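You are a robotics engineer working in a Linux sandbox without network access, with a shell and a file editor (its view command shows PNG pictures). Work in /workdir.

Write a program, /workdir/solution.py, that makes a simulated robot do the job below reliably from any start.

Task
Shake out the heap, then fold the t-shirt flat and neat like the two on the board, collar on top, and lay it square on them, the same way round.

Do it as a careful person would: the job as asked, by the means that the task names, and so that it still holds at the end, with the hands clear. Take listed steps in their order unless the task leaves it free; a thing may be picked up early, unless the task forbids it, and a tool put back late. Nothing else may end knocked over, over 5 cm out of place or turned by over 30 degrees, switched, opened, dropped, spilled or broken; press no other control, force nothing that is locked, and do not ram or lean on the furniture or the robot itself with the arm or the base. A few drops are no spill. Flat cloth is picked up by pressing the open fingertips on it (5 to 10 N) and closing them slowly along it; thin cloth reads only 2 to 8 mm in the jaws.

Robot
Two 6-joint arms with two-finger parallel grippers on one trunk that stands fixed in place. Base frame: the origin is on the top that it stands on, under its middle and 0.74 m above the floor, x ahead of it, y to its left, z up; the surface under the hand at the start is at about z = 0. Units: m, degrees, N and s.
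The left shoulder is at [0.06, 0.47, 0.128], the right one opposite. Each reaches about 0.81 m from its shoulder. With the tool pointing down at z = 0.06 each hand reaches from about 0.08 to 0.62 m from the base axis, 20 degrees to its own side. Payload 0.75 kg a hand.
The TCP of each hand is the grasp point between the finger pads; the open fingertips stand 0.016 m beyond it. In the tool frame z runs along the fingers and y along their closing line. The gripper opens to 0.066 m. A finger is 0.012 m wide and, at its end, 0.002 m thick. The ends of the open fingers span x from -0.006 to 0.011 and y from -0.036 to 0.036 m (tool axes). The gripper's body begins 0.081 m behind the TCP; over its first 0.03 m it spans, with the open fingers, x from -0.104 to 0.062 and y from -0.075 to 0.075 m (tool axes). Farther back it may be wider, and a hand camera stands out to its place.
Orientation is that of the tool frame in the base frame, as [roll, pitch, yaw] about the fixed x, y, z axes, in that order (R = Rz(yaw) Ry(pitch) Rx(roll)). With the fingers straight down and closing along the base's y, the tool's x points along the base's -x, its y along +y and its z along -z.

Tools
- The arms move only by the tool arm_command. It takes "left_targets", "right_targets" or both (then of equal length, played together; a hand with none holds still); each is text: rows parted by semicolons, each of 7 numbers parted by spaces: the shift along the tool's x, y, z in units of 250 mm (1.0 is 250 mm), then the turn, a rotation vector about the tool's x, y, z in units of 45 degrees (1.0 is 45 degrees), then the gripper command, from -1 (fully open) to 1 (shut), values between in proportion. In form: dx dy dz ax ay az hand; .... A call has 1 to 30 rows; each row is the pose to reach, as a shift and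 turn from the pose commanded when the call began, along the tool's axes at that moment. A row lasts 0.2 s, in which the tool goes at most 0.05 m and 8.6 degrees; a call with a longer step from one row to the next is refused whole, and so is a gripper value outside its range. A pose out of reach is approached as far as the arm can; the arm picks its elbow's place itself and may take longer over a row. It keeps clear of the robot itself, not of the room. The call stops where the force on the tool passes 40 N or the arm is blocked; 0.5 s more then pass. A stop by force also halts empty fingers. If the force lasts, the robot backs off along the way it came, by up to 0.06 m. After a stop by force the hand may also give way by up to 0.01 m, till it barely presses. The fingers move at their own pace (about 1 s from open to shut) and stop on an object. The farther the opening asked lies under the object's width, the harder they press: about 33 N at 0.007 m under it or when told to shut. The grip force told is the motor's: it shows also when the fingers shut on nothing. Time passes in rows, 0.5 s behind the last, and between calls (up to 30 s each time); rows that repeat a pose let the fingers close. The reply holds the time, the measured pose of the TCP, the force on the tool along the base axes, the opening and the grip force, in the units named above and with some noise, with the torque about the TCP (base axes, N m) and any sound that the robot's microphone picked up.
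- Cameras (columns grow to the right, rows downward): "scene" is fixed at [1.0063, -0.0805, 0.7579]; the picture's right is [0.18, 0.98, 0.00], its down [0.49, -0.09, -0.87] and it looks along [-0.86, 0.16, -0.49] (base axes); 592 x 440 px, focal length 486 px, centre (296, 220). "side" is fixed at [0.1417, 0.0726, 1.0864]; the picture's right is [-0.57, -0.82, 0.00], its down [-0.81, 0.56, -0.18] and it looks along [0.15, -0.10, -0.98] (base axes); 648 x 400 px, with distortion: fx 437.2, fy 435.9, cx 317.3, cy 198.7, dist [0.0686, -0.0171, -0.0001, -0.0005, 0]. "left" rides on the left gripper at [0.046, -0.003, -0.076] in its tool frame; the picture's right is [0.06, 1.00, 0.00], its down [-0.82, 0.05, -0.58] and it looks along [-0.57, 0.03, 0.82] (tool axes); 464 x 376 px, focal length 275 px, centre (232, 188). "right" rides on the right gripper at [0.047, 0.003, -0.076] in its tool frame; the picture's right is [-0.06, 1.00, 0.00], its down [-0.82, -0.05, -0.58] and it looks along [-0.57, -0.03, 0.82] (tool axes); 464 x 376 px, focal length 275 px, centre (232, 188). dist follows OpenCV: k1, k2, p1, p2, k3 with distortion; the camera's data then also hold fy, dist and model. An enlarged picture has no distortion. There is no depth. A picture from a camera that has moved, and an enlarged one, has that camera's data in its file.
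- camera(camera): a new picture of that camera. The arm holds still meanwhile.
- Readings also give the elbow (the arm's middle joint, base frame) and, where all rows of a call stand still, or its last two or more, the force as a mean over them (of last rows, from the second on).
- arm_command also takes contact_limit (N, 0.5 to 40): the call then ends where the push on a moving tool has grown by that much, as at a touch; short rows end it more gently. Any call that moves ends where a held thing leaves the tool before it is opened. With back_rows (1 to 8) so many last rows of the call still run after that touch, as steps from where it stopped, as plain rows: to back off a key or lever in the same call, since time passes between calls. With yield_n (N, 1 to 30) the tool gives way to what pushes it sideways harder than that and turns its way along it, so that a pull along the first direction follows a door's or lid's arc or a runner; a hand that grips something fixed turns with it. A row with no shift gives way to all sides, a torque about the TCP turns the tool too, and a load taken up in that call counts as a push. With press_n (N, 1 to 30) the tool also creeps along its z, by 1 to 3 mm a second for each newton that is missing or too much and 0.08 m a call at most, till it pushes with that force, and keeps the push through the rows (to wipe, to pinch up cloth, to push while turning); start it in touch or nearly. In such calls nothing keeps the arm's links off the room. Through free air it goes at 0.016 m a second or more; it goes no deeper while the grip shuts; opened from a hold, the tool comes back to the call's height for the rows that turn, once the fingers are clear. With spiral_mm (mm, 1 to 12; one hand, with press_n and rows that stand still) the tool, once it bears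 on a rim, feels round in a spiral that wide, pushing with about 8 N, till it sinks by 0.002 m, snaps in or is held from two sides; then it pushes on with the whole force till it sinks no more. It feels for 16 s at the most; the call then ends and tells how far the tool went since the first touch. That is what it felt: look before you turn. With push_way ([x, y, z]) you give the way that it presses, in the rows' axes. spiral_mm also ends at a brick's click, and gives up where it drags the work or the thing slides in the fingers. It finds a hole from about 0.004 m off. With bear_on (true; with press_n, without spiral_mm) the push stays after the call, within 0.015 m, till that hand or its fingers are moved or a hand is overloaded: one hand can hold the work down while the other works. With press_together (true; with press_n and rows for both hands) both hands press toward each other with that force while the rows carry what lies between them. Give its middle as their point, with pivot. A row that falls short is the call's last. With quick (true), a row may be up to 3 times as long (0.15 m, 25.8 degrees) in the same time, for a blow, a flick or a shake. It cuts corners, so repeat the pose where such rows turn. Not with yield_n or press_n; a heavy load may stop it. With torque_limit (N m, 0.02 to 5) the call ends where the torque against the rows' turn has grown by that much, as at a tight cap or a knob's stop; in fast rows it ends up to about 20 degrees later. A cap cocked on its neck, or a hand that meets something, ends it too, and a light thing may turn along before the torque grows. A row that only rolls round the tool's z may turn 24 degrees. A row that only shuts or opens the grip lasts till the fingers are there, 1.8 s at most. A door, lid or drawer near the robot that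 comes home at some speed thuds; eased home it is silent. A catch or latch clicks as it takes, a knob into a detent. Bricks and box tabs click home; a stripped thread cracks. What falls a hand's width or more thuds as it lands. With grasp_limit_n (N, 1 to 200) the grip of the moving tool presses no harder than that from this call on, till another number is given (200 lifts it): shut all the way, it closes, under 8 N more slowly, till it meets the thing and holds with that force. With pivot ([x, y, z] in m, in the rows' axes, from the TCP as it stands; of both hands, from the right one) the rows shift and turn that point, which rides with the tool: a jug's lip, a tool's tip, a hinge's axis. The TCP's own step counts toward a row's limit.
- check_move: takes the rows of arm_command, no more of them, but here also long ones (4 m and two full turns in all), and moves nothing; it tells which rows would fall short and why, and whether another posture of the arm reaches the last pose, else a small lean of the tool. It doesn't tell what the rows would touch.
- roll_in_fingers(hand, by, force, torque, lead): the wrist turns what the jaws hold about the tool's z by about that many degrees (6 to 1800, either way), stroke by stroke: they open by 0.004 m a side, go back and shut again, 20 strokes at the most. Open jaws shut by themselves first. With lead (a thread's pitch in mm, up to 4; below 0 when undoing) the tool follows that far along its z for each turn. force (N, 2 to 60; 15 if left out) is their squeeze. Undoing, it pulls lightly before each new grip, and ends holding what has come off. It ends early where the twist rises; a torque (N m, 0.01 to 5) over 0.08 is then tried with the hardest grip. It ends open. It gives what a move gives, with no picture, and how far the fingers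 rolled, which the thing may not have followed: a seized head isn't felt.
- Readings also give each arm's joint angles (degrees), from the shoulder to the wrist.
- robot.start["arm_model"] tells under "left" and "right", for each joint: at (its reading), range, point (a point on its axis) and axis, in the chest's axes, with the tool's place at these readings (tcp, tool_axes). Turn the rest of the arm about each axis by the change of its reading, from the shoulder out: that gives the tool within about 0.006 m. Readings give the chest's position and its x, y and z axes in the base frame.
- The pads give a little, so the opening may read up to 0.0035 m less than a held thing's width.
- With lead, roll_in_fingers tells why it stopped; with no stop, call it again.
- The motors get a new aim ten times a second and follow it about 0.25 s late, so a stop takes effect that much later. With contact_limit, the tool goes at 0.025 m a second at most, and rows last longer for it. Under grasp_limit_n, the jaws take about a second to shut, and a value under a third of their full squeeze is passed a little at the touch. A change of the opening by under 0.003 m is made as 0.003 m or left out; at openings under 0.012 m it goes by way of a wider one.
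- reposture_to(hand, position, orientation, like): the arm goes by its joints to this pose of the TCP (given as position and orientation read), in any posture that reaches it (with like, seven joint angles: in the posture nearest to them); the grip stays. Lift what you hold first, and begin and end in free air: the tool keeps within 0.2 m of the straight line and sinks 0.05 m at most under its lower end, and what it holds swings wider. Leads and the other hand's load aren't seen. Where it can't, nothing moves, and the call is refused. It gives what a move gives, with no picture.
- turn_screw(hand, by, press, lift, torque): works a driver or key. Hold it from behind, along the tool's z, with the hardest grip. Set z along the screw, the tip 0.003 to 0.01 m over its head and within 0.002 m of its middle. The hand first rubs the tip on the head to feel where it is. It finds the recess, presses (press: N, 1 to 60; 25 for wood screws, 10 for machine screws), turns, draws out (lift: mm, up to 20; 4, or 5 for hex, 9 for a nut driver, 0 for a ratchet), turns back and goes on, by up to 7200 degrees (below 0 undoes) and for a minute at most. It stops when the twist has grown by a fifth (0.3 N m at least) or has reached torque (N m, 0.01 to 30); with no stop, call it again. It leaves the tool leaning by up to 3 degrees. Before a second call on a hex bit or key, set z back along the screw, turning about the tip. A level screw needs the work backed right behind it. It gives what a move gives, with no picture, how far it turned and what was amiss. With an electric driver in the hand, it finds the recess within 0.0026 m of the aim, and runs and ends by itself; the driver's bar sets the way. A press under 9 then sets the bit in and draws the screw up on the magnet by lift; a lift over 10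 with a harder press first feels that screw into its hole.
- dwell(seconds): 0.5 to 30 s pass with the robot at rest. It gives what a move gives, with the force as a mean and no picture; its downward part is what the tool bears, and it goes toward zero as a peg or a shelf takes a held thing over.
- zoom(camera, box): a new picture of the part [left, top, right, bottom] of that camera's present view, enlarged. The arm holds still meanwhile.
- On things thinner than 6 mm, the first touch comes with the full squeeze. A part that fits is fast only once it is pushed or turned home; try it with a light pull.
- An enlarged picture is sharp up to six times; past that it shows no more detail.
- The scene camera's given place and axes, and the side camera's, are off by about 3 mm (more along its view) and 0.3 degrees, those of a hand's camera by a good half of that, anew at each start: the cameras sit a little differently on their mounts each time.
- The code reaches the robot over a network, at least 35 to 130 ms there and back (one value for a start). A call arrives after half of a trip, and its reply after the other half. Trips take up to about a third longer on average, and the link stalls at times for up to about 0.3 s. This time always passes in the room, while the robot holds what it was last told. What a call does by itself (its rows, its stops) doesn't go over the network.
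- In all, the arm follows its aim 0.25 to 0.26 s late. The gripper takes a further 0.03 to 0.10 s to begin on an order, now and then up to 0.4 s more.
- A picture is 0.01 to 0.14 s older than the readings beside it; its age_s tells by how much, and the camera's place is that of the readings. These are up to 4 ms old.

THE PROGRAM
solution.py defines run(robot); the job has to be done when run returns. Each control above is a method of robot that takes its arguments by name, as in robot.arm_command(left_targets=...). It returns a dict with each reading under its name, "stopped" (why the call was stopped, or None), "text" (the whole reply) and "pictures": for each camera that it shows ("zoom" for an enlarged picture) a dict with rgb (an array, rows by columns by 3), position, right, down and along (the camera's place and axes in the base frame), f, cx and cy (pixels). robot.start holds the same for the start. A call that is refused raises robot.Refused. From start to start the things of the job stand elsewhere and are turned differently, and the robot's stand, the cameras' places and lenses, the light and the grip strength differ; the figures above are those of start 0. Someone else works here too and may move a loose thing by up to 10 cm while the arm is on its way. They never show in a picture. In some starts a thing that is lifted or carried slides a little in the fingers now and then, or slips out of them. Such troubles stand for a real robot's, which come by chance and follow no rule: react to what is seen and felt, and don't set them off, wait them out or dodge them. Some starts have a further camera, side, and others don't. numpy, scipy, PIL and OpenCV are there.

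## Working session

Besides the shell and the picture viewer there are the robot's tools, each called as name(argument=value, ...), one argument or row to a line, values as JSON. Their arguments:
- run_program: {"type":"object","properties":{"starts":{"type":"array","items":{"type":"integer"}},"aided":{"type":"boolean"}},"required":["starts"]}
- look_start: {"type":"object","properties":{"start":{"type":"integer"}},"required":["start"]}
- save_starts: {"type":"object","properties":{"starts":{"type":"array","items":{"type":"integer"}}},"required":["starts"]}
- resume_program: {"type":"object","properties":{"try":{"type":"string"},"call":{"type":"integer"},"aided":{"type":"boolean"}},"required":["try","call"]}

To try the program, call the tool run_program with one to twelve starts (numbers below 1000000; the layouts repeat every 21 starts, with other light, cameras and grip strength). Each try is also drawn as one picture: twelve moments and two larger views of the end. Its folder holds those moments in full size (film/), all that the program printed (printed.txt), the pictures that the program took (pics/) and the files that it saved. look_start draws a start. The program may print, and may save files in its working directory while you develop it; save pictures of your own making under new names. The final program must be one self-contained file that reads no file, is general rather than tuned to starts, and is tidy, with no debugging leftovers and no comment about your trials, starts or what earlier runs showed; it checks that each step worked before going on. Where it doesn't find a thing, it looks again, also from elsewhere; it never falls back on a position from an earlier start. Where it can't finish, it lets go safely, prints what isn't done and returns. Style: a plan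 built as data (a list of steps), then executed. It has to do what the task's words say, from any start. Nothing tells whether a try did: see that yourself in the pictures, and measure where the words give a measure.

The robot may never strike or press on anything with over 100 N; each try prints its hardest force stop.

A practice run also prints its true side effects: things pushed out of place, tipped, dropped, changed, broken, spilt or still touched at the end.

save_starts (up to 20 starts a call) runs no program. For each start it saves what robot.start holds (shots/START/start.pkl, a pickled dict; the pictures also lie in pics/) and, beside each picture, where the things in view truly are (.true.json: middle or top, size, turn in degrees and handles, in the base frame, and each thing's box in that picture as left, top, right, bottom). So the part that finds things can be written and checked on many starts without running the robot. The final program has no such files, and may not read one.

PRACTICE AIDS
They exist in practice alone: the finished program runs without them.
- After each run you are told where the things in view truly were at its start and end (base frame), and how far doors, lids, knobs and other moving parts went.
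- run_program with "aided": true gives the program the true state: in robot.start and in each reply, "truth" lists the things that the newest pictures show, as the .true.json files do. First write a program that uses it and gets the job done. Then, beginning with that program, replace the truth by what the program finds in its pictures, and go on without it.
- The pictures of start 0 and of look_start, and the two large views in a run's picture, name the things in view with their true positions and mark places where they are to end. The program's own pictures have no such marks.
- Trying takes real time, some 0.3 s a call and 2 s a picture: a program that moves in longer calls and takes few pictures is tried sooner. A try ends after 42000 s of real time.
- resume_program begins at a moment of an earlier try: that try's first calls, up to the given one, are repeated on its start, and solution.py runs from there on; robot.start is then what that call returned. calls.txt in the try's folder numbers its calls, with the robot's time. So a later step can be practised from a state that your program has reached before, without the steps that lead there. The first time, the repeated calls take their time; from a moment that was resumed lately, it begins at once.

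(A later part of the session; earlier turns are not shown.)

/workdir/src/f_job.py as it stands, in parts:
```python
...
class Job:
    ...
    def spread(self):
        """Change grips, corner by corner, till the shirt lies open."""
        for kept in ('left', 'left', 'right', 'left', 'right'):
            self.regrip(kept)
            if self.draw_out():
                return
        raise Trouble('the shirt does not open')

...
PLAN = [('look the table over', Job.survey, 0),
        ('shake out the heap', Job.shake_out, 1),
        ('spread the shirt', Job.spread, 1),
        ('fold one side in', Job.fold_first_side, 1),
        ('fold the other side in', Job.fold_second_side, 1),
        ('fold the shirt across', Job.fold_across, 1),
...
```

```bash
cd /workdir
python - <<'E'
import re,glob
for f in sorted(glob.glob('runs/008*/log.txt')):
    B=re.split(r'\n(?=\[\d+ t=)',open(f).read())
    for b in B:
        if 'fell short' in b or 'STOP=' in b or re.search('TEXT.*(short|joint|posture|reach)',b):
            L=b.split('\n'); print(f[14:-8],L[0][:150].replace('_targets',''))
            for l in L[1:]:
                if 'TEXT' in l: print('    ',l.strip()[:260])
                if ' aim=' in l: print('    ',l.strip())
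                if ' q=' in l: print('    ',l.strip()[0],l[l.index('F='):l.index(' op=')],l[l.index('q='):])
E
```

```text
0 [1 t=1.0 w=3 cpu=0.01] arm_command _run_code/survey/park left=2 right=2 quick=True
     l F=[-0.6, -0.1, -3.1] q=[-10, -18, 0, 97, 0, 101, 0]
     r F=[2.6, -1.5, 2.7] q=[-4, -26, 0, 102, 0, 104, -1]
     TEXT left joints allow a turn about the tool's z of: [170.0, -170.0] | right joints allow a turn about the tool's z of: [170.0, -170.0]
     l aim=[0.31, 0.52, 0.28] [0.0, 0.0, 0.0] got=[0.313, 0.517, 0.274] [-0.0, 0.0, -0.0]
     r aim=[0.27, -0.48, 0.28] [0.0, 0.0, 0.0] got=[0.274, -0.484, 0.281] [-0.0, -0.0, -1.0]
0 [6 t=6.2 w=30 cpu=0.08] arm_command shake_out/pick_up/pinch right=7 quick=True
     r F=[0.3, 0.4, 1.6] q=[107, -9, 0, 117, -4, 65, 18]
     TEXT right joints allow a turn about the tool's z of: [150.0, -190.0]
     r aim=[-0.025, -0.153, 0.129] [9.0, 2.0, 15.0] got=[-0.024, -0.155, 0.13] [8.0, 3.0, 14.0]
0 [9 t=13.0 w=522 cpu=0.08] arm_command shake_out/pick_up/pinch right=6 press_n=7
     r F=[0.0, 0.6, 3.5] q=[106, 3, 0, 126, -5, 43, 19]
     TEXT right joints allow a turn about the tool's z of: [150.0, -190.0]
     r aim=[-0.026, -0.15, 0.096] [9.0, 2.0, 15.0] got=[-0.023, -0.139, 0.027] [9.0, 3.0, 13.0]
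0 [10 t=16.0 w=637 cpu=0.04] arm_command shake_out/trail/hoist right=10 quick=True
     r F=[-2.2, -4.6, -5.7] q=[69, -6, 0, 66, 0, 71, -22]
     TEXT right joints allow a turn about the tool's z of: [190.0, -150.0]
     r aim=[0.223, -0.048, 0.46] [50.0, 0.0, -22.0] got=[0.223, -0.052, 0.441] [49.0, -0.0, -22.0]
0 [12 t=18.6 w=736 cpu=0.01] arm_command shake_out/trail/carry right=10 quick=True
     r F=[0.9, -0.3, 2.3] q=[91, -10, 0, 130, 0, 60, 1]
     TEXT right joints allow a turn about the tool's z of: [170.0, -170.0]
     r aim=[0.055, -0.205, 0.07] [0.0, 0.0, 0.0] got=[0.055, -0.206, 0.07] [-0.0, -0.0, 1.0]
0 [15 t=20.8 w=840 cpu=0.09] arm_command shake_out/regrip/pinch left=7 quick=True
     l F=[-3.2, 4.9, -1.8] q=[62, -2, 0, 97, -1, 85, -75]
     TEXT left joints allow a turn about the tool's z of: [100.0, -250.0]
     l aim=[0.225, 0.161, 0.19] [0.0, 0.0, 76.0] got=[0.224, 0.165, 0.186] [-1.0, -1.0, 75.0]
0 [16 t=22.1 w=904 cpu=0.00] arm_command shake_out/regrip/pinch left=4 quick=True
     l F=[0.2, -0.2, 1.9] q=[74, 31, 0, 78, -1, 71, -105]
     TEXT left joints allow a turn about the tool's z of: [70.0, -280.0]
     l aim=[0.195, 0.0, 0.039] [0.0, 0.0, 106.0] got=[0.194, 0.002, 0.039] [-0.0, -1.0, 106.0]
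0 [17 t=24.3 w=1004 cpu=0.00] arm_command shake_out/regrip/pinch left=6 press_n=7
     l F=[0.8, -4.4, 9.5] q=[74, 34, 0, 80, -1, 64, -105]
     TEXT left joints allow a turn about the tool's z of: [70.0, -280.0]
     l aim=[0.196, -0.002, 0.006] [0.0, 0.0, 106.0] got=[0.197, -0.006, 0.004] [1.0, -1.0, 106.0]
0 [18 t=26.8 w=1119 cpu=0.01] arm_command shake_out/trail/park right=8 quick=True
     r F=[-3.7, -0.7, -3.3] q=[-4, -27, 0, 105, 0, 103, -1]
     TEXT right joints allow a turn about the tool's z of: [170.0, -170.0]
     r aim=[0.27, -0.48, 0.28] [0.0, 0.0, 0.0] got=[0.267, -0.483, 0.267] [-1.0, -0.0, -1.0]
0 [19 t=30.6 w=1231 cpu=0.04] arm_command shake_out/trail/hoist left=13 quick=True
     l F=[-2.3, 3.1, -7.6] q=[60, -14, 0, 61, 1, 55, -121]
     TEXT left joints allow a turn about the tool's z of: [50.0, -290.0]
     l aim=[0.252, 0.125, 0.61] [80.0, 0.0, 119.0] got=[0.264, 0.11, 0.592] [78.0, 1.0, 120.0]
0 [21 t=33.9 w=1323 cpu=0.02] arm_command shake_out/trail/carry left=13 quick=True
     l F=[-1.1, -0.5, 2.1] q=[128, -16, 0, 135, 1, 62, -53]
     TEXT left joints allow a turn about the tool's z of: [120.0, -220.0]
     l aim=[-0.095, 0.28, 0.07] [0.0, 0.0, 51.0] got=[-0.086, 0.285, 0.072] [-1.0, 1.0, 52.0]
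0 [24 t=36.4 w=1399 cpu=0.23] arm_command spread/regrip/pinch right=8 quick=True
     r F=[0.3, 2.0, 1.8] q=[70, 45, 0, 55, 0, 73, 4]
     TEXT right joints allow a turn about the tool's z of: [170.0, -170.0]
     r aim=[0.257, 0.075, 0.039] [8.0, 0.0, 3.0] got=[0.256, 0.07, 0.034] [7.0, -0.0, 4.0]
0 [25 t=39.0 w=1464 cpu=0.00] arm_command spread/regrip/pinch right=6 press_n=7
     r F=[2.0, 8.7, 11.2] q=[70, 57, 0, 38, 1, 85, 3]
     TEXT right joints allow a turn about the tool's z of: [170.0, -170.0]
     r aim=[0.257, 0.081, 0.006] [0.0, 0.0, 3.0] got=[0.253, 0.081, 0.002] [0.0, -1.0, 4.0]
0 [26 t=42.9 w=1565 cpu=0.10] arm_command draw_out/lay/hoist left=13 right=13 quick=True
     l F=[-0.1, 0.9, -5.3] q=[43, -27, 0, 66, 0, 102, -155]
     r F=[-4.0, -4.0, -6.8] q=[52, 4, 0, 51, -1, 66, 23]
     TEXT left joints allow a turn about the tool's z of: [20.0, -330.0] | right joints allow a turn about the tool's z of: [150.0, -190.0]
     l aim=[0.229, 0.308, 0.49] [40.0, 0.0, 154.0] got=[0.236, 0.305, 0.485] [38.0, -0.0, 155.0]
     r aim=[0.382, -0.069, 0.49] [60.0, 0.0, 22.0] got=[0.382, -0.071, 0.479] [58.0, 1.0, 22.0]
0 [28 t=47.0 w=1663 cpu=0.09] arm_command draw_out/lay/carry left=17 right=17 quick=True
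     l F=[-0.1, -1.1, 2.2] q=[104, -8, 0, 136, 0, 53, -94]
     r F=[0.3, -0.5, 2.1] q=[74, 6, 0, 120, 0, 55, 46]
     TEXT left joints allow a turn about the tool's z of: [80.0, -270.0] | right joints allow a turn about the tool's z of: [130.0, -220.0]
     l aim=[-0.006, 0.223, 0.03] [0.0, 0.0, 93.0] got=[-0.003, 0.227, 0.033] [-1.0, 0.0, 93.0]
     r aim=[0.146, -0.153, 0.03] [0.0, 0.0, 46.0] got=[0.15, -0.154, 0.028] [-1.0, 0.0, 46.0]
0 [31 t=50.2 w=1751 cpu=0.31] arm_command spread/regrip/pinch right=9 quick=True
     r F=[-0.1, 0.7, 1.8] q=[70, 43, 0, 58, 0, 80, -31]
     TEXT right joints allow a turn about the tool's z of: [200.0, -140.0]
     r aim=[0.238, 0.041, 0.039] [0.0, 0.0, -31.0] got=[0.242, 0.037, 0.035] [-1.0, 0.0, -31.0]
0 [32 t=53.0 w=1829 cpu=0.00] arm_command spread/regrip/pinch right=6 press_n=7
     r F=[-3.2, -6.7, 6.4] q=[71, 45, 0, 60, 0, 75, -31]
     TEXT right joints allow a turn about the tool's z of: [200.0, -140.0]
     r aim=[0.234, 0.044, 0.006] [0.0, 0.0, -31.0] got=[0.237, 0.043, 0.003] [-1.0, 0.0, -31.0]
0 [33 t=56.9 w=1935 cpu=0.11] arm_command draw_out/lay/hoist left=11 right=11 quick=True
     l F=[0.6, 1.7, -6.5] q=[62, -26, 0, 64, 0, 104, -147]
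     r F=[-4.8, -7.0, -7.8] q=[58, 17, 0, 41, 1, 54, -33]
     TEXT left joints allow a turn about the tool's z of: [20.0, -320.0] | right joints allow a turn about the tool's z of: [200.0, -140.0]
     l aim=[0.165, 0.264, 0.49] [40.0, 0.0, 146.0] got=[0.171, 0.255, 0.49] [38.0, 0.0, 147.0]
     r aim=[0.369, 0.038, 0.49] [70.0, 0.0, -32.0] got=[0.374, 0.039, 0.48] [69.0, -0.0, -33.0]
0 [35 t=60.8 w=2042 cpu=0.09] arm_command draw_out/lay/carry left=16 right=16 quick=True
     l F=[1.2, 4.8, 0.2] q=[104, 10, 0, 115, 0, 57, -106]
     r F=[0.1, -0.1, 2.7] q=[72, 13, 0, 109, 0, 58, -19]
     TEXT left joints allow a turn about the tool's z of: [70.0, -90.0] | right joints allow a turn about the tool's z of: [190.0, -150.0]
     l aim=[-0.027, 0.118, 0.03] [0.0, 0.0, 106.0] got=[-0.023, 0.13, 0.026] [-2.0, 0.0, 106.0]
     r aim=[0.177, -0.108, 0.03] [0.0, 0.0, -19.0] got=[0.179, -0.109, 0.03] [-0.0, 0.0, -19.0]
0 [38 t=64.8 w=2143 cpu=0.23] arm_command spread/regrip/pinch left=12 quick=True
     l F=[0.6, -0.4, 1.7] q=[55, 34, 0, 74, 0, 73, -17]
     TEXT left joints allow a turn about the tool's z of: [150.0, -190.0]
     l aim=[0.346, 0.061, 0.039] [0.0, 0.0, 16.0] got=[0.348, 0.066, 0.034] [-2.0, -0.0, 18.0]
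0 [39 t=67.6 w=2221 cpu=0.00] arm_command spread/regrip/pinch left=6 press_n=7
     l F=[-0.6, 1.0, 9.0] q=[55, 37, 0, 76, 0, 68, -17]
     TEXT left joints allow a turn about the tool's z of: [150.0, -190.0]
     l aim=[0.345, 0.056, 0.006] [0.0, 0.0, 16.0] got=[0.348, 0.061, 0.001] [-1.0, -0.0, 17.0]
0 [40 t=71.9 w=2388 cpu=0.10] arm_command draw_out/lay/hoist left=13 right=13 quick=True
     l F=[0.9, 1.9, -5.9] q=[53, -30, 0, 70, -1, 101, 54]
     r F=[-2.5, -7.6, -7.2] q=[64, 17, 0, 42, 0, 52, -100]
     TEXT left joints allow a turn about the tool's z of: [230.0, -120.0] | right joints allow a turn about the tool's z of: [270.0, -70.0]
     l aim=[0.204, 0.286, 0.49] [40.0, 0.0, -54.0] got=[0.203, 0.285, 0.479] [39.0, -0.0, -54.0]
     r aim=[0.317, 0.072, 0.49] [70.0, 0.0, -100.0] got=[0.324, 0.073, 0.473] [69.0, 0.0, -100.0]
0 [42 t=76.0 w=2554 cpu=0.09] arm_command draw_out/lay/carry left=16 right=16 quick=True
     l F=[-0.8, -1.5, 3.2] q=[105, 1, 0, 126, 0, 53, 107]
     r F=[-0.3, -1.1, 2.2] q=[85, 8, 0, 124, -1, 18, -78]
     TEXT left joints allow a turn about the tool's z of: [280.0, -60.0] | right joints allow a turn about the tool's z of: [250.0, -100.0]
     l aim=[-0.022, 0.177, 0.03] [0.0, 0.0, -107.0] got=[-0.021, 0.177, 0.029] [-0.0, 0.0, -107.0]
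     r aim=[0.092, -0.037, 0.03] [30.0, 0.0, -79.0] got=[0.096, -0.039, 0.027] [30.0, 0.0, -79.0]
0 [45 t=79.7 w=2681 cpu=0.35] arm_command spread/regrip/pinch right=11 quick=True
     r F=[0.5, 0.8, 1.3] q=[65, 51, 0, 54, 0, 32, -7]
     TEXT right joints allow a turn about the tool's z of: [180.0, -170.0]
     r aim=[0.351, 0.18, 0.039] [44.0, 0.0, -7.0] got=[0.354, 0.173, 0.031] [43.0, 0.0, -7.0]
0 [46 t=86.3 w=2908 cpu=0.00] arm_command spread/regrip/pinch right=6 press_n=7
     r F=[0.2, 0.9, 11.2] q=[65, 62, 0, 33, 9, 48, -14]
     TEXT right joints allow a turn about the tool's z of: [190.0, -160.0]
     r aim=[0.347, 0.187, 0.006] [36.0, -5.0, -7.0] got=[0.345, 0.193, 0.014] [37.0, -5.0, -7.0]
0 [47 t=90.5 w=3021 cpu=0.09] arm_command draw_out/lay/hoist left=13 right=13 quick=True
     l F=[0.0, 2.2, -5.9] q=[45, -28, 0, 68, 0, 102, -24]
     r F=[-4.3, -6.5, -7.1] q=[55, 12, 0, 41, 0, 69, 51]
     TEXT left joints allow a turn about the tool's z of: [150.0, -200.0] | right joints allow a turn about the tool's z of: [120.0, -220.0]
     l aim=[0.228, 0.304, 0.49] [40.0, 0.0, 24.0] got=[0.229, 0.303, 0.484] [39.0, -0.0, 25.0]
     r aim=[0.366, -0.037, 0.49] [60.0, 0.0, 52.0] got=[0.377, -0.027, 0.47] [57.0, 0.0, 51.0]
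0 [49 t=94.6 w=3155 cpu=0.07] arm_command draw_out/lay/carry left=17 right=17 quick=True
     l F=[0.4, -1.1, 1.4] q=[104, -5, 0, 133, 0, 52, 34]
     r F=[-0.1, 0.2, 2.1] q=[77, 8, 0, 117, 0, 56, 74]
     TEXT left joints allow a turn about the tool's z of: [210.0, -140.0] | right joints allow a turn about the tool's z of: [100.0, -250.0]
     l aim=[-0.004, 0.21, 0.03] [0.0, 0.0, -35.0] got=[-0.003, 0.208, 0.031] [-0.0, -0.0, -34.0]
     r aim=[0.134, -0.13, 0.03] [0.0, 0.0, 75.0] got=[0.14, -0.138, 0.028] [-2.0, 0.0, 74.0]
0 [52 t=97.5 w=3231 cpu=0.22] arm_command spread/regrip/pinch left=8 quick=True
     l F=[1.1, -0.3, 2.0] q=[62, 23, 0, 92, 0, 66, 9]
     TEXT left joints allow a turn about the tool's z of: [180.0, -160.0]
     l aim=[0.266, 0.078, 0.039] [0.0, 0.0, -9.0] got=[0.264, 0.08, 0.036] [-1.0, -0.0, -9.0]
0 [53 t=104.0 w=3523 cpu=0.00] arm_command spread/regrip/pinch left=6 press_n=7
     l F=[1.3, 0.1, 9.1] q=[62, 26, 0, 94, 0, 60, 9]
     TEXT left joints allow a turn about the tool's z of: [180.0, -160.0]
     l aim=[0.268, 0.076, 0.006] [0.0, 0.0, -9.0] got=[0.269, 0.078, 0.002] [-0.0, -0.0, -9.0]
0 [54 t=108.6 w=3683 cpu=0.09] arm_command draw_out/lay/hoist left=13 right=13 quick=True
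     l F=[0.1, 1.3, -5.0] q=[52, -29, 0, 68, 0, 102, 60]
     r F=[-4.1, -7.7, -6.6] q=[64, 22, 0, 33, -1, 58, 0]
     TEXT left joints allow a turn about the tool's z of: [230.0, -110.0] | right joints allow a turn about the tool's z of: [170.0, -170.0]
     l aim=[0.202, 0.289, 0.49] [40.0, 0.0, -60.0] got=[0.204, 0.285, 0.485] [39.0, 0.0, -60.0]
     r aim=[0.319, 0.068, 0.49] [70.0, 0.0, 0.0] got=[0.327, 0.08, 0.472] [67.0, 1.0, -0.0]
0 [56 t=112.4 w=3798 cpu=0.07] arm_command draw_out/lay/carry left=16 right=16 quick=True
     l F=[0.7, -1.3, 1.2] q=[106, 0, 0, 127, 0, 53, 114]
     r F=[0.0, 0.1, 1.8] q=[85, 17, 0, 106, 0, 50, 22]
     TEXT left joints allow a turn about the tool's z of: [290.0, -60.0] | right joints allow a turn about the tool's z of: [150.0, -190.0]
     l aim=[-0.024, 0.18, 0.03] [0.0, 0.0, -114.0] got=[-0.025, 0.182, 0.031] [-0.0, 0.0, -114.0]
     r aim=[0.094, -0.04, 0.03] [10.0, 0.0, 22.0] got=[0.098, -0.047, 0.023] [8.0, 0.0, 22.0]
0 [59 t=115.7 w=3866 cpu=0.20] arm_command fold_first_side/look/park left=10 right=10 quick=True
     l F=[-3.2, -1.4, -3.7] q=[-10, -19, 0, 98, 0, 103, 1]
     r F=[-3.2, 0.7, -3.8] q=[-2, -26, 0, 102, -1, 104, 1]
     TEXT left joints allow a turn about the tool's z of: [170.0, -170.0] | right joints allow a turn about the tool's z of: [170.0, -170.0]
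     l aim=[0.31, 0.52, 0.28] [0.0, 0.0, 0.0] got=[0.304, 0.515, 0.275] [-1.0, -0.0, -1.0]
     r aim=[0.27, -0.48, 0.28] [0.0, 0.0, 0.0] got=[0.27, -0.481, 0.279] [-1.0, 1.0, 0.0]
0 [62 t=119.1 w=3922 cpu=0.19] arm_command _run_code/fold_first_side/pinch left=10 right=10 quick=True
     l F=[0.8, -0.8, 1.9] q=[56, 39, 0, 65, 9, 78, -100]
     r F=[0.0, 0.9, 3.3] q=[85, 13, 0, 119, -50, 42, 95]
     TEXT left joints allow a turn about the tool's z of: [70.0, -270.0] | right joints allow a turn about the tool's z of: [80.0, -270.0]
     l aim=[0.324, 0.022, 0.039] [-1.0, 9.0, 94.0] got=[0.321, 0.021, 0.033] [-2.0, 9.0, 94.0]
     r aim=[0.2, -0.07, 0.039] [27.0, 24.0, 39.0] got=[0.206, -0.074, 0.032] [26.0, 25.0, 38.0]
0 [65 t=121.7 w=3983 cpu=0.08] arm_command _run_code/fold_first_side/pinch left=6 right=6 press_n=7
     l F=[1.6, -3.0, 9.6] q=[56, 41, 0, 68, 10, 72, -101]
     r F=[0.2, 3.6, 10.1] q=[86, 17, 0, 119, -56, 38, 102]
     TEXT left joints allow a turn about the tool's z of: [70.0, -270.0] | right joints allow a turn about the tool's z of: [70.0, -270.0]
     l aim=[0.326, 0.022, 0.006] [-1.0, 9.0, 94.0] got=[0.323, 0.018, 0.004] [-0.0, 9.0, 94.0]
     r aim=[0.194, -0.065, 0.006] [27.0, 24.0, 39.0] got=[0.202, -0.062, 0.005] [28.0, 24.0, 37.0]
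0 [66 t=125.7 w=4124 cpu=0.08] arm_command fold_first_side/lay/hoist left=14 right=14 quick=True
     l F=[-2.2, 0.7, -5.3] q=[56, -28, 0, 66, 2, 103, -7]
     r F=[-3.2, -7.9, -4.8] q=[69, 17, 0, 48, -1, 38, -53]
     TEXT left joints allow a turn about the tool's z of: [160.0, -180.0] | right joints allow a turn about the tool's z of: [220.0, -120.0]
     l aim=[0.177, 0.271, 0.49] [40.0, 0.0, 5.0] got=[0.183, 0.272, 0.488] [39.0, 1.0, 6.0]
     r aim=[0.281, 0.11, 0.5] [80.0, 0.0, -54.0] got=[0.285, 0.114, 0.478] [77.0, 0.0, -54.0]
0 [69 t=128.7 w=4212 cpu=0.00] arm_command shake_out/trail/park right=9 quick=True
     r F=[1.7, 1.0, 2.2] q=[-2, -27, 0, 102, -1, 105, 0]
     TEXT right joints allow a turn about the tool's z of: [170.0, -170.0]
     r aim=[0.27, -0.48, 0.28] [0.0, 0.0, 0.0] got=[0.267, -0.483, 0.283] [-0.0, 1.0, -1.0]
0 [70 t=131.1 w=4275 cpu=0.04] arm_command shake_out/trail/hoist left=7 quick=True
     l F=[-1.0, 3.1, -5.6] q=[67, -19, 0, 76, 1, 74, 2]
     TEXT left joints allow a turn about the tool's z of: [170.0, -170.0]
     l aim=[0.205, 0.126, 0.46] [50.0, 0.0, -3.0] got=[0.207, 0.126, 0.45] [48.0, 0.0, -2.0]
0 [72 t=133.7 w=4384 cpu=0.01] arm_command shake_out/trail/carry left=10 quick=True
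     l F=[1.4, -1.0, 2.4] q=[104, -14, 0, 133, 0, 62, 39]
     TEXT left joints allow a turn about the tool's z of: [210.0, -130.0]
< truncated lines 182-3734 >
... right=13 quick=True
     l F=[-2.0, -1.4, -4.7] q=[42, -30, 0, 70, 0, 101, -35]
     r F=[-6.3, -5.0, -8.9] q=[54, 15, 0, 35, 1, 72, 36]
     TEXT left joints allow a turn about the tool's z of: [140.0, -210.0] | right joints allow a turn about the tool's z of: [140.0, -210.0]
     l aim=[0.231, 0.315, 0.49] [40.0, 0.0, 35.0] got=[0.231, 0.317, 0.481] [39.0, 0.0, 34.0]
     r aim=[0.371, -0.03, 0.49] [60.0, 0.0, 37.0] got=[0.384, -0.028, 0.482] [58.0, -0.0, 37.0]
8 [48 t=108.0 w=3843 cpu=0.07] arm_command draw_out/lay/carry left=17 right=17 quick=True
     l F=[-0.2, -0.8, 2.7] q=[104, -7, 0, 136, 0, 51, 28]
     r F=[-0.6, 0.9, 2.1] q=[77, 9, 0, 116, 0, 56, 61]
     TEXT left joints allow a turn about the tool's z of: [200.0, -140.0] | right joints allow a turn about the tool's z of: [110.0, -230.0]
     l aim=[-0.01, 0.217, 0.03] [0.0, 0.0, -29.0] got=[-0.003, 0.22, 0.029] [0.0, -0.0, -27.0]
     r aim=[0.13, -0.127, 0.03] [0.0, 0.0, 61.0] got=[0.138, -0.131, 0.03] [-1.0, 0.0, 60.0]
8 [51 t=111.7 w=3930 cpu=0.19] arm_command fold_first_side/look/park left=9 right=9 quick=True
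     l F=[-4.1, -0.9, -4.2] q=[-11, -19, 0, 99, 0, 101, 0]
     r F=[-3.3, 0.9, -4.8] q=[-3, -26, 0, 102, -1, 105, 0]
     TEXT left joints allow a turn about the tool's z of: [170.0, -170.0] | right joints allow a turn about the tool's z of: [170.0, -170.0]
     l aim=[0.31, 0.52, 0.28] [0.0, 0.0, 0.0] got=[0.308, 0.519, 0.267] [-1.0, 0.0, -1.0]
     r aim=[0.27, -0.48, 0.28] [0.0, 0.0, 0.0] got=[0.268, -0.485, 0.28] [-1.0, 1.0, -0.0]
8 [54 t=114.2 w=3938 cpu=0.23] arm_command _run_code/fold_first_side/pinch left=7 right=7 quick=True
     l F=[-3.2, 4.6, -1.8] q=[54, 3, 0, 93, 0, 85, -84]
     r F=[-2.1, -3.1, -1.4] q=[71, -7, 0, 104, 0, 85, 56]
     TEXT left joints allow a turn about the tool's z of: [90.0, -260.0] | right joints allow a turn about the tool's z of: [110.0, -230.0]
     l aim=[0.283, 0.167, 0.187] [0.0, 0.0, 85.0] got=[0.277, 0.171, 0.18] [-1.0, -0.0, 84.0]
     r aim=[0.16, -0.166, 0.187] [0.0, 0.0, 57.0] got=[0.164, -0.174, 0.18] [-2.0, 0.0, 56.0]
8 [55 t=115.7 w=3941 cpu=0.01] arm_command _run_code/fold_first_side/pinch left=4 right=4 quick=True
     l F=[-3.2, 5.7, -0.1] q=[62, 46, 0, 53, 0, 82, -115]
     r F=[-0.6, 0.7, 2.1] q=[80, 4, 0, 122, 0, 56, 77]
     TEXT left joints allow a turn about the tool's z of: [60.0, -290.0] | right joints allow a turn about the tool's z of: [90.0, -250.0]
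     l aim=[0.324, -0.017, 0.039] [0.0, 0.0, 115.0] got=[0.321, -0.015, 0.034] [-1.0, -0.0, 115.0]
     r aim=[0.111, -0.15, 0.039] [0.0, 0.0, 78.0] got=[0.115, -0.155, 0.036] [-1.0, 0.0, 77.0]
8 [58 t=122.6 w=4185 cpu=0.07] arm_command _run_code/fold_first_side/pinch left=6 right=6 press_n=7
     l F=[-1.4, 1.8, 9.1] q=[62, 48, 0, 54, 0, 77, -115]
     r F=[-0.3, -1.4, 9.8] q=[81, 8, 0, 123, 0, 49, 78]
     TEXT left joints allow a turn about the tool's z of: [60.0, -290.0] | right joints allow a turn about the tool's z of: [90.0, -250.0]
     l aim=[0.327, -0.02, 0.006] [0.0, 0.0, 115.0] got=[0.328, -0.019, 0.001] [0.0, -0.0, 115.0]
     r aim=[0.107, -0.146, 0.006] [0.0, 0.0, 78.0] got=[0.113, -0.149, 0.002] [-0.0, 0.0, 77.0]
8 [59 t=127.2 w=4411 cpu=0.07] arm_command fold_first_side/lay/hoist left=14 right=14 quick=True
     l F=[-1.2, 0.6, -6.1] q=[57, -29, 0, 68, 2, 102, -28]
     r F=[-4.5, -7.3, -8.4] q=[66, 18, 0, 35, -1, 39, -26]
     TEXT left joints allow a turn about the tool's z of: [140.0, -200.0] | right joints allow a turn about the tool's z of: [200.0, -140.0]
     l aim=[0.178, 0.267, 0.49] [40.0, 0.0, 26.0] got=[0.179, 0.271, 0.484] [39.0, 1.0, 27.0]
     r aim=[0.299, 0.067, 0.583] [90.0, 0.0, -27.0] got=[0.304, 0.084, 0.567] [88.0, 0.0, -27.0]
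8 [61 t=131.2 w=4565 cpu=0.08] arm_command fold_first_side/lay/carry left=16 right=16 quick=True
     l F=[2.4, 4.4, 0.9] q=[109, -9, 0, 145, 1, 15, 21]
     r F=[0.4, 0.9, 1.5] q=[94, -3, 0, 113, 0, 50, 1]
     TEXT left joints allow a turn about the tool's z of: [200.0, -150.0] | right joints allow a turn about the tool's z of: [170.0, -170.0]
     l aim=[-0.048, 0.156, 0.035] [30.0, 0.0, -23.0] got=[-0.045, 0.163, 0.028] [29.0, 0.0, -22.0]
     r aim=[0.03, -0.072, 0.128] [20.0, 0.0, 1.0] got=[0.029, -0.072, 0.124] [20.0, 0.0, 1.0]
8 [64 t=134.0 w=4649 cpu=0.14] arm_command _run_code/fold_first_side/carry left=9 right=9
     l F=[-0.4, -0.9, 3.0] q=[98, 0, 0, 134, 19, 40, -4]
     r F=[-2.8, -8.6, 5.2] q=[73, 43, 0, 65, 10, 85, -22]
     TEXT left joints allow a turn about the tool's z of: [170.0, -180.0] | right joints allow a turn about the tool's z of: [190.0, -150.0]
     l aim=[-0.023, 0.171, 0.012] [10.0, 11.0, -19.0] got=[-0.024, 0.171, 0.012] [10.0, 11.0, -19.0]
     r aim=[0.176, 0.013, 0.012] [-10.0, -11.0, -17.0] got=[0.166, 0.007, 0.008] [-11.0, -11.0, -16.0]
8 [66 t=138.6 w=4769 cpu=0.06] arm_command fold_first_side/look/park left=10 right=10 quick=True
     l F=[-3.9, 0.2, -3.3] q=[-12, -18, 0, 97, 0, 102, 0]
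     r F=[-1.0, 0.6, -3.6] q=[-1, -26, 0, 103, 0, 104, 0]
     TEXT left joints allow a turn about the tool's z of: [170.0, -170.0] | right joints allow a turn about the tool's z of: [170.0, -170.0]
     l aim=[0.31, 0.52, 0.28] [0.0, 0.0, 0.0] got=[0.311, 0.52, 0.271] [-1.0, 0.0, -0.0]
     r aim=[0.27, -0.48, 0.28] [0.0, 0.0, 0.0] got=[0.271, -0.476, 0.272] [-2.0, 0.0, 0.0]
8 [72 t=141.3 w=4781 cpu=0.14] arm_command shake_out/pick_up/pinch left=6 quick=True
     l F=[1.2, -0.7, 2.7] q=[72, -15, 0, 142, 0, 53, 69]
     TEXT left joints allow a turn about the tool's z of: [240.0, -100.0]
     l aim=[0.124, 0.258, 0.039] [0.0, 0.0, -70.0] got=[0.125, 0.261, 0.037] [-0.0, 0.0, -69.0]
8 [75 t=148.3 w=5087 cpu=0.08] arm_command shake_out/pick_up/pinch left=6 press_n=7
     l F=[1.2, -2.5, 7.7] q=[73, -9, 0, 144, 1, 44, 69]
     TEXT left joints allow a turn about the tool's z of: [240.0, -100.0]
     l aim=[0.123, 0.254, 0.006] [0.0, 0.0, -70.0] got=[0.124, 0.253, 0.004] [1.0, 0.0, -70.0]
8 [76 t=151.9 w=5194 cpu=0.04] arm_command shake_out/trail/hoist left=13 quick=True
     l F=[-0.1, 2.0, -5.4] q=[65, -22, 0, 72, -2, 52, 61]
     TEXT left joints allow a turn about the tool's z of: [230.0, -110.0]
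     l aim=[0.229, 0.134, 0.59] [80.0, 0.0, -60.0] got=[0.229, 0.123, 0.574] [78.0, -1.0, -59.0]
8 [78 t=155.4 w=5286 cpu=0.01] arm_command shake_out/trail/carry left=13 quick=True
     l F=[0.9, -0.8, 2.0] q=[130, -13, 0, 133, 0, 60, 126]
     TEXT left joints allow a turn about the tool's z of: [300.0, -50.0]
     l aim=[-0.1, 0.28, 0.07] [0.0, 0.0, -126.0] got=[-0.1, 0.282, 0.068] [-1.0, 0.0, -126.0]
8 [81 t=158.2 w=5360 cpu=0.20] arm_command shake_out/regrip/pinch right=8 quick=True
     r F=[-0.1, 1.8, 1.5] q=[73, 47, 0, 52, 0, 74, 7]
     TEXT right joints allow a turn about the tool's z of: [160.0, -180.0]
     r aim=[0.231, 0.086, 0.039] [8.0, 0.0, 8.0] got=[0.229, 0.086, 0.029] [7.0, -0.0, 7.0]
8 [82 t=161.6 w=5474 cpu=0.00] arm_command shake_out/regrip/pinch right=6 press_n=7
     r F=[-3.5, -8.9, 5.9] q=[73, 58, 0, 35, 1, 88, 7]
     TEXT right joints allow a turn about the tool's z of: [160.0, -180.0]
     r aim=[0.233, 0.087, 0.006] [0.0, 0.0, 8.0] got=[0.225, 0.09, 0.004] [-0.0, -1.0, 8.0]
8 [83 t=165.2 w=5676 cpu=0.01] arm_command shake_out/trail/park left=10 quick=True
     l F=[-4.6, -1.1, -4.4] q=[-10, -18, 0, 95, -1, 104, 1]
     TEXT left joints allow a turn about the tool's z of: [170.0, -170.0]
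     l aim=[0.31, 0.52, 0.28] [0.0, 0.0, 0.0] got=[0.308, 0.517, 0.284] [-1.0, -1.0, -1.0]
8 [84 t=169.7 w=5804 cpu=0.04] arm_command shake_out/trail/hoist right=13 quick=True
     r F=[-4.9, -5.0, -9.0] q=[66, 1, 0, 42, -1, 58, 0]
     TEXT right joints allow a turn about the tool's z of: [170.0, -170.0]
     r aim=[0.258, -0.026, 0.61] [80.0, 0.0, -0.0] got=[0.262, -0.028, 0.6] [79.0, 0.0, -0.0]
8 [86 t=173.0 w=5888 cpu=0.01] arm_command shake_out/trail/carry right=13 quick=True
     r F=[-0.4, 0.6, 1.6] q=[116, -15, 0, 135, -1, 61, 51]
     TEXT right joints allow a turn about the tool's z of: [120.0, -220.0]
     r aim=[-0.045, -0.255, 0.07] [0.0, 0.0, 50.0] got=[-0.043, -0.255, 0.07] [-0.0, 1.0, 51.0]
8 [89 t=175.7 w=5967 cpu=0.10] arm_command spread/regrip/pinch left=7 quick=True
     l F=[0.5, -1.1, 3.0] q=[65, 42, 0, 61, 0, 79, -8]
     TEXT left joints allow a turn about the tool's z of: [160.0, -180.0]
     l aim=[0.286, -0.017, 0.039] [0.0, 0.0, 9.0] got=[0.284, -0.01, 0.032] [-2.0, -0.0, 8.0]
8 [90 t=178.9 w=6068 cpu=0.00] arm_command spread/regrip/pinch left=6 press_n=7
     l F=[-2.1, 0.3, 7.7] q=[66, 44, 0, 62, 0, 75, -9]
     TEXT left joints allow a turn about the tool's z of: [160.0, -180.0]
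     l aim=[0.288, -0.023, 0.006] [0.0, 0.0, 9.0] got=[0.278, -0.022, 0.003] [-1.0, 0.0, 9.0]
8 [91 t=183.3 w=6220 cpu=0.08] arm_command draw_out/lay/hoist left=15 right=15 quick=True
     l F=[-2.5, -1.1, -7.0] q=[52, -29, 0, 67, 1, 103, 67]
     r F=[-5.3, -4.9, -8.1] q=[49, 6, 0, 56, -1, 49, -105]
     TEXT left joints allow a turn about the tool's z of: [240.0, -100.0] | right joints allow a turn about the tool's z of: [280.0, -70.0]
     l aim=[0.196, 0.284, 0.49] [40.0, 0.0, -68.0] got=[0.2, 0.289, 0.486] [39.0, 0.0, -67.0]
     r aim=[0.428, -0.047, 0.49] [70.0, 0.0, -106.0] got=[0.43, -0.051, 0.481] [68.0, 1.0, -106.0]
8 [93 t=187.7 w=6415 cpu=0.08] arm_command draw_out/lay/carry left=17 right=17
     l F=[0.4, -0.5, 1.9] q=[105, 3, 0, 124, 0, 53, 120]
     r F=[0.3, 1.0, 2.0] q=[64, 6, 0, 119, 0, 55, -90]
     TEXT left joints allow a turn about the tool's z of: [290.0, -50.0] | right joints allow a turn about the tool's z of: [260.0, -80.0]
     l aim=[-0.026, 0.165, 0.03] [0.0, 0.0, -120.0] got=[-0.02, 0.167, 0.028] [-1.0, -0.0, -119.0]
     r aim=[0.206, -0.165, 0.03] [0.0, 0.0, -91.0] got=[0.209, -0.17, 0.032] [-0.0, 0.0, -91.0]
8 [96 t=191.7 w=6590 cpu=0.18] arm_command fold_first_side/look/park left=11 right=11 quick=True
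     l F=[-3.6, -1.9, -4.1] q=[-12, -18, 0, 98, 0, 102, 0]
     r F=[-3.0, 1.7, -3.8] q=[-3, -27, 0, 103, 0, 105, 0]
     TEXT left joints allow a turn about the tool's z of: [170.0, -170.0] | right joints allow a turn about the tool's z of: [170.0, -170.0]
     l aim=[0.31, 0.52, 0.28] [0.0, 0.0, 0.0] got=[0.308, 0.522, 0.272] [-1.0, -0.0, -1.0]
     r aim=[0.27, -0.48, 0.28] [0.0, 0.0, 0.0] got=[0.265, -0.48, 0.279] [-1.0, 0.0, -0.0]
8 [99 t=195.3 w=6725 cpu=0.28] arm_command _run_code/fold_first_side/pinch left=12 right=12 quick=True
     l F=[0.6, -1.0, 2.1] q=[51, -11, 0, 137, 0, 54, -91]
     r F=[0.5, -13.9, -1.0] q=[92, 56, 0, 40, 22, 69, 125]
     TEXT left joints allow a turn about the tool's z of: [80.0, -260.0] | right joints allow a turn about the tool's z of: [50.0, -300.0]
     l aim=[0.208, 0.28, 0.039] [0.0, 0.0, 91.0] got=[0.214, 0.282, 0.042] [-0.0, -0.0, 91.0]
     r aim=[-0.039, 0.17, 0.039] [20.0, -18.0, 140.0] got=[-0.031, 0.165, 0.02] [19.0, -18.0, 140.0]
8 [102 t=202.3 w=6908 cpu=0.08] arm_command _run_code/fold_first_side/pinch left=6 right=6 press_n=7
     l F=[0.8, -0.5, 9.5] q=[52, -5, 0, 141, 0, 44, -91]
     r F=[2.1, -8.6, 10.0] q=[92, 60, 0, 36, 22, 66, 125]
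     TEXT left joints allow a turn about the tool's z of: [80.0, -260.0] | right joints allow a turn about the tool's z of: [30.0, -290.0]
     l aim=[0.202, 0.278, 0.006] [0.0, 0.0, 91.0] got=[0.21, 0.277, 0.002] [1.0, -0.0, 91.0]
     r aim=[-0.048, 0.175, 0.006] [20.0, -18.0, 140.0] got=[-0.036, 0.182, 0.002] [21.0, -18.0, 141.0]
8 [103 t=203.4 w=6941 cpu=0.07] arm_command fold_first_side/lay/hoist left=14 right=14 quick=True
     l F=[-0.5, -0.1, -3.0] q=[52, -17, 0, 130, 0, 68, -91]
     r F=[-0.8, 12.8, -0.7] q=[96, 45, 0, 53, 11, 53, 131]
     TEXT right hand out of reach, approached as far as the arm can: row 2 (row 2: the arm would meet the robot's body; short by 0.01 m and 2.0 degrees) | left joints allow a turn about the tool's z of: [80.0, -260.0] | right joints allow a turn about the tool's z 
8 [105 t=208.8 w=7156 cpu=0.11] arm_command pick_up/look/park left=14 right=14 quick=True
     l F=[-3.6, -0.5, -3.4] q=[-13, -19, 0, 96, 1, 103, -2]
     r F=[-2.8, 0.6, -3.1] q=[-7, -27, 0, 105, 3, 103, -3]
     TEXT left joints allow a turn about the tool's z of: [170.0, -170.0] | right joints allow a turn about the tool's z of: [170.0, -170.0]
     l aim=[0.31, 0.52, 0.28] [0.0, 0.0, 0.0] got=[0.305, 0.52, 0.282] [-0.0, 1.0, 1.0]
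     r aim=[0.27, -0.48, 0.28] [0.0, 0.0, 0.0] got=[0.264, -0.484, 0.268] [-1.0, -3.0, -1.0]
8 [108 t=211.1 w=7213 cpu=0.17] arm_command shake_out/pick_up/pinch left=5 quick=True
     l F=[0.1, -1.8, 1.6] q=[50, -22, 0, 144, 0, 56, 40]
     TEXT left joints allow a turn about the tool's z of: [210.0, -130.0]
     l aim=[0.19, 0.318, 0.039] [0.0, 0.0, -40.0] got=[0.191, 0.315, 0.053] [1.0, 0.0, -40.0]
8 [111 t=218.0 w=7551 cpu=0.07] arm_command shake_out/pick_up/pinch left=6 press_n=7
     l F=[0.5, -1.6, 7.5] q=[49, -14, 0, 149, 0, 43, 40]
     TEXT left joints allow a turn about the tool's z of: [210.0, -130.0]
     l aim=[0.189, 0.32, 0.006] [0.0, 0.0, -40.0] got=[0.192, 0.316, 0.003] [2.0, 0.0, -40.0]
8 [112 t=221.6 w=7666 cpu=0.03] arm_command shake_out/trail/hoist left=13 quick=True
     l F=[-2.3, 2.5, -5.6] q=[60, -22, 0, 73, 5, 51, 50]
     TEXT left joints allow a turn about the tool's z of: [220.0, -120.0]
     l aim=[0.229, 0.134, 0.59] [80.0, 0.0, -54.0] got=[0.244, 0.128, 0.575] [79.0, 2.0, -54.0]
8 [114 t=225.0 w=7766 cpu=0.01] arm_command shake_out/trail/carry left=13 quick=True
     l F=[0.9, -0.8, 0.8] q=[129, -13, 0, 133, 0, 61, 120]
     TEXT left joints allow a turn about the tool's z of: [290.0, -50.0]
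     l aim=[-0.1, 0.28, 0.07] [0.0, 0.0, -121.0] got=[-0.096, 0.278, 0.068] [-1.0, -0.0, -120.0]
8 [117 t=227.9 w=7879 cpu=0.19] arm_command shake_out/regrip/pinch right=9 quick=True
     r F=[0.4, 2.7, 3.0] q=[58, 50, 0, 53, 41, 54, -78]
     TEXT right joints allow a turn about the tool's z of: [250.0, -90.0]
     r aim=[0.309, 0.143, 0.039] [34.0, -26.0, -42.0] got=[0.311, 0.145, 0.051] [35.0, -27.0, -42.0]
8 [118 t=231.5 w=8080 cpu=0.00] arm_command shake_out/regrip/pinch right=6 press_n=7
     r F=[-5.3, -11.7, 7.6] q=[60, 62, 0, 35, 35, 63, -68]
     TEXT right joints allow a turn about the tool's z of: [240.0, -100.0]
     r aim=[0.307, 0.142, 0.006] [26.0, -26.0, -42.0] got=[0.302, 0.163, 0.008] [29.0, -27.0, -40.0]
8 [119 t=234.9 w=8238 cpu=0.01] arm_command shake_out/trail/park left=10 quick=True
     l F=[-3.4, -2.0, -4.8] q=[-10, -18, 0, 98, 0, 102, 2]
     TEXT left joints allow a turn about the tool's z of: [170.0, -170.0]
     l aim=[0.31, 0.52, 0.28] [0.0, 0.0, 0.0] got=[0.309, 0.516, 0.27] [-1.0, -0.0, -2.0]
8 [120 t=239.3 w=8561 cpu=0.03] arm_command shake_out/trail/hoist right=13 quick=True
     r F=[-2.5, -4.9, -10.0] q=[66, 0, 0, 48, 0, 54, -44]
     TEXT right joints allow a turn about the tool's z of: [220.0, -130.0]
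     r aim=[0.258, -0.026, 0.61] [80.0, 0.0, -44.0] got=[0.26, -0.021, 0.586] [78.0, 0.0, -44.0]
```

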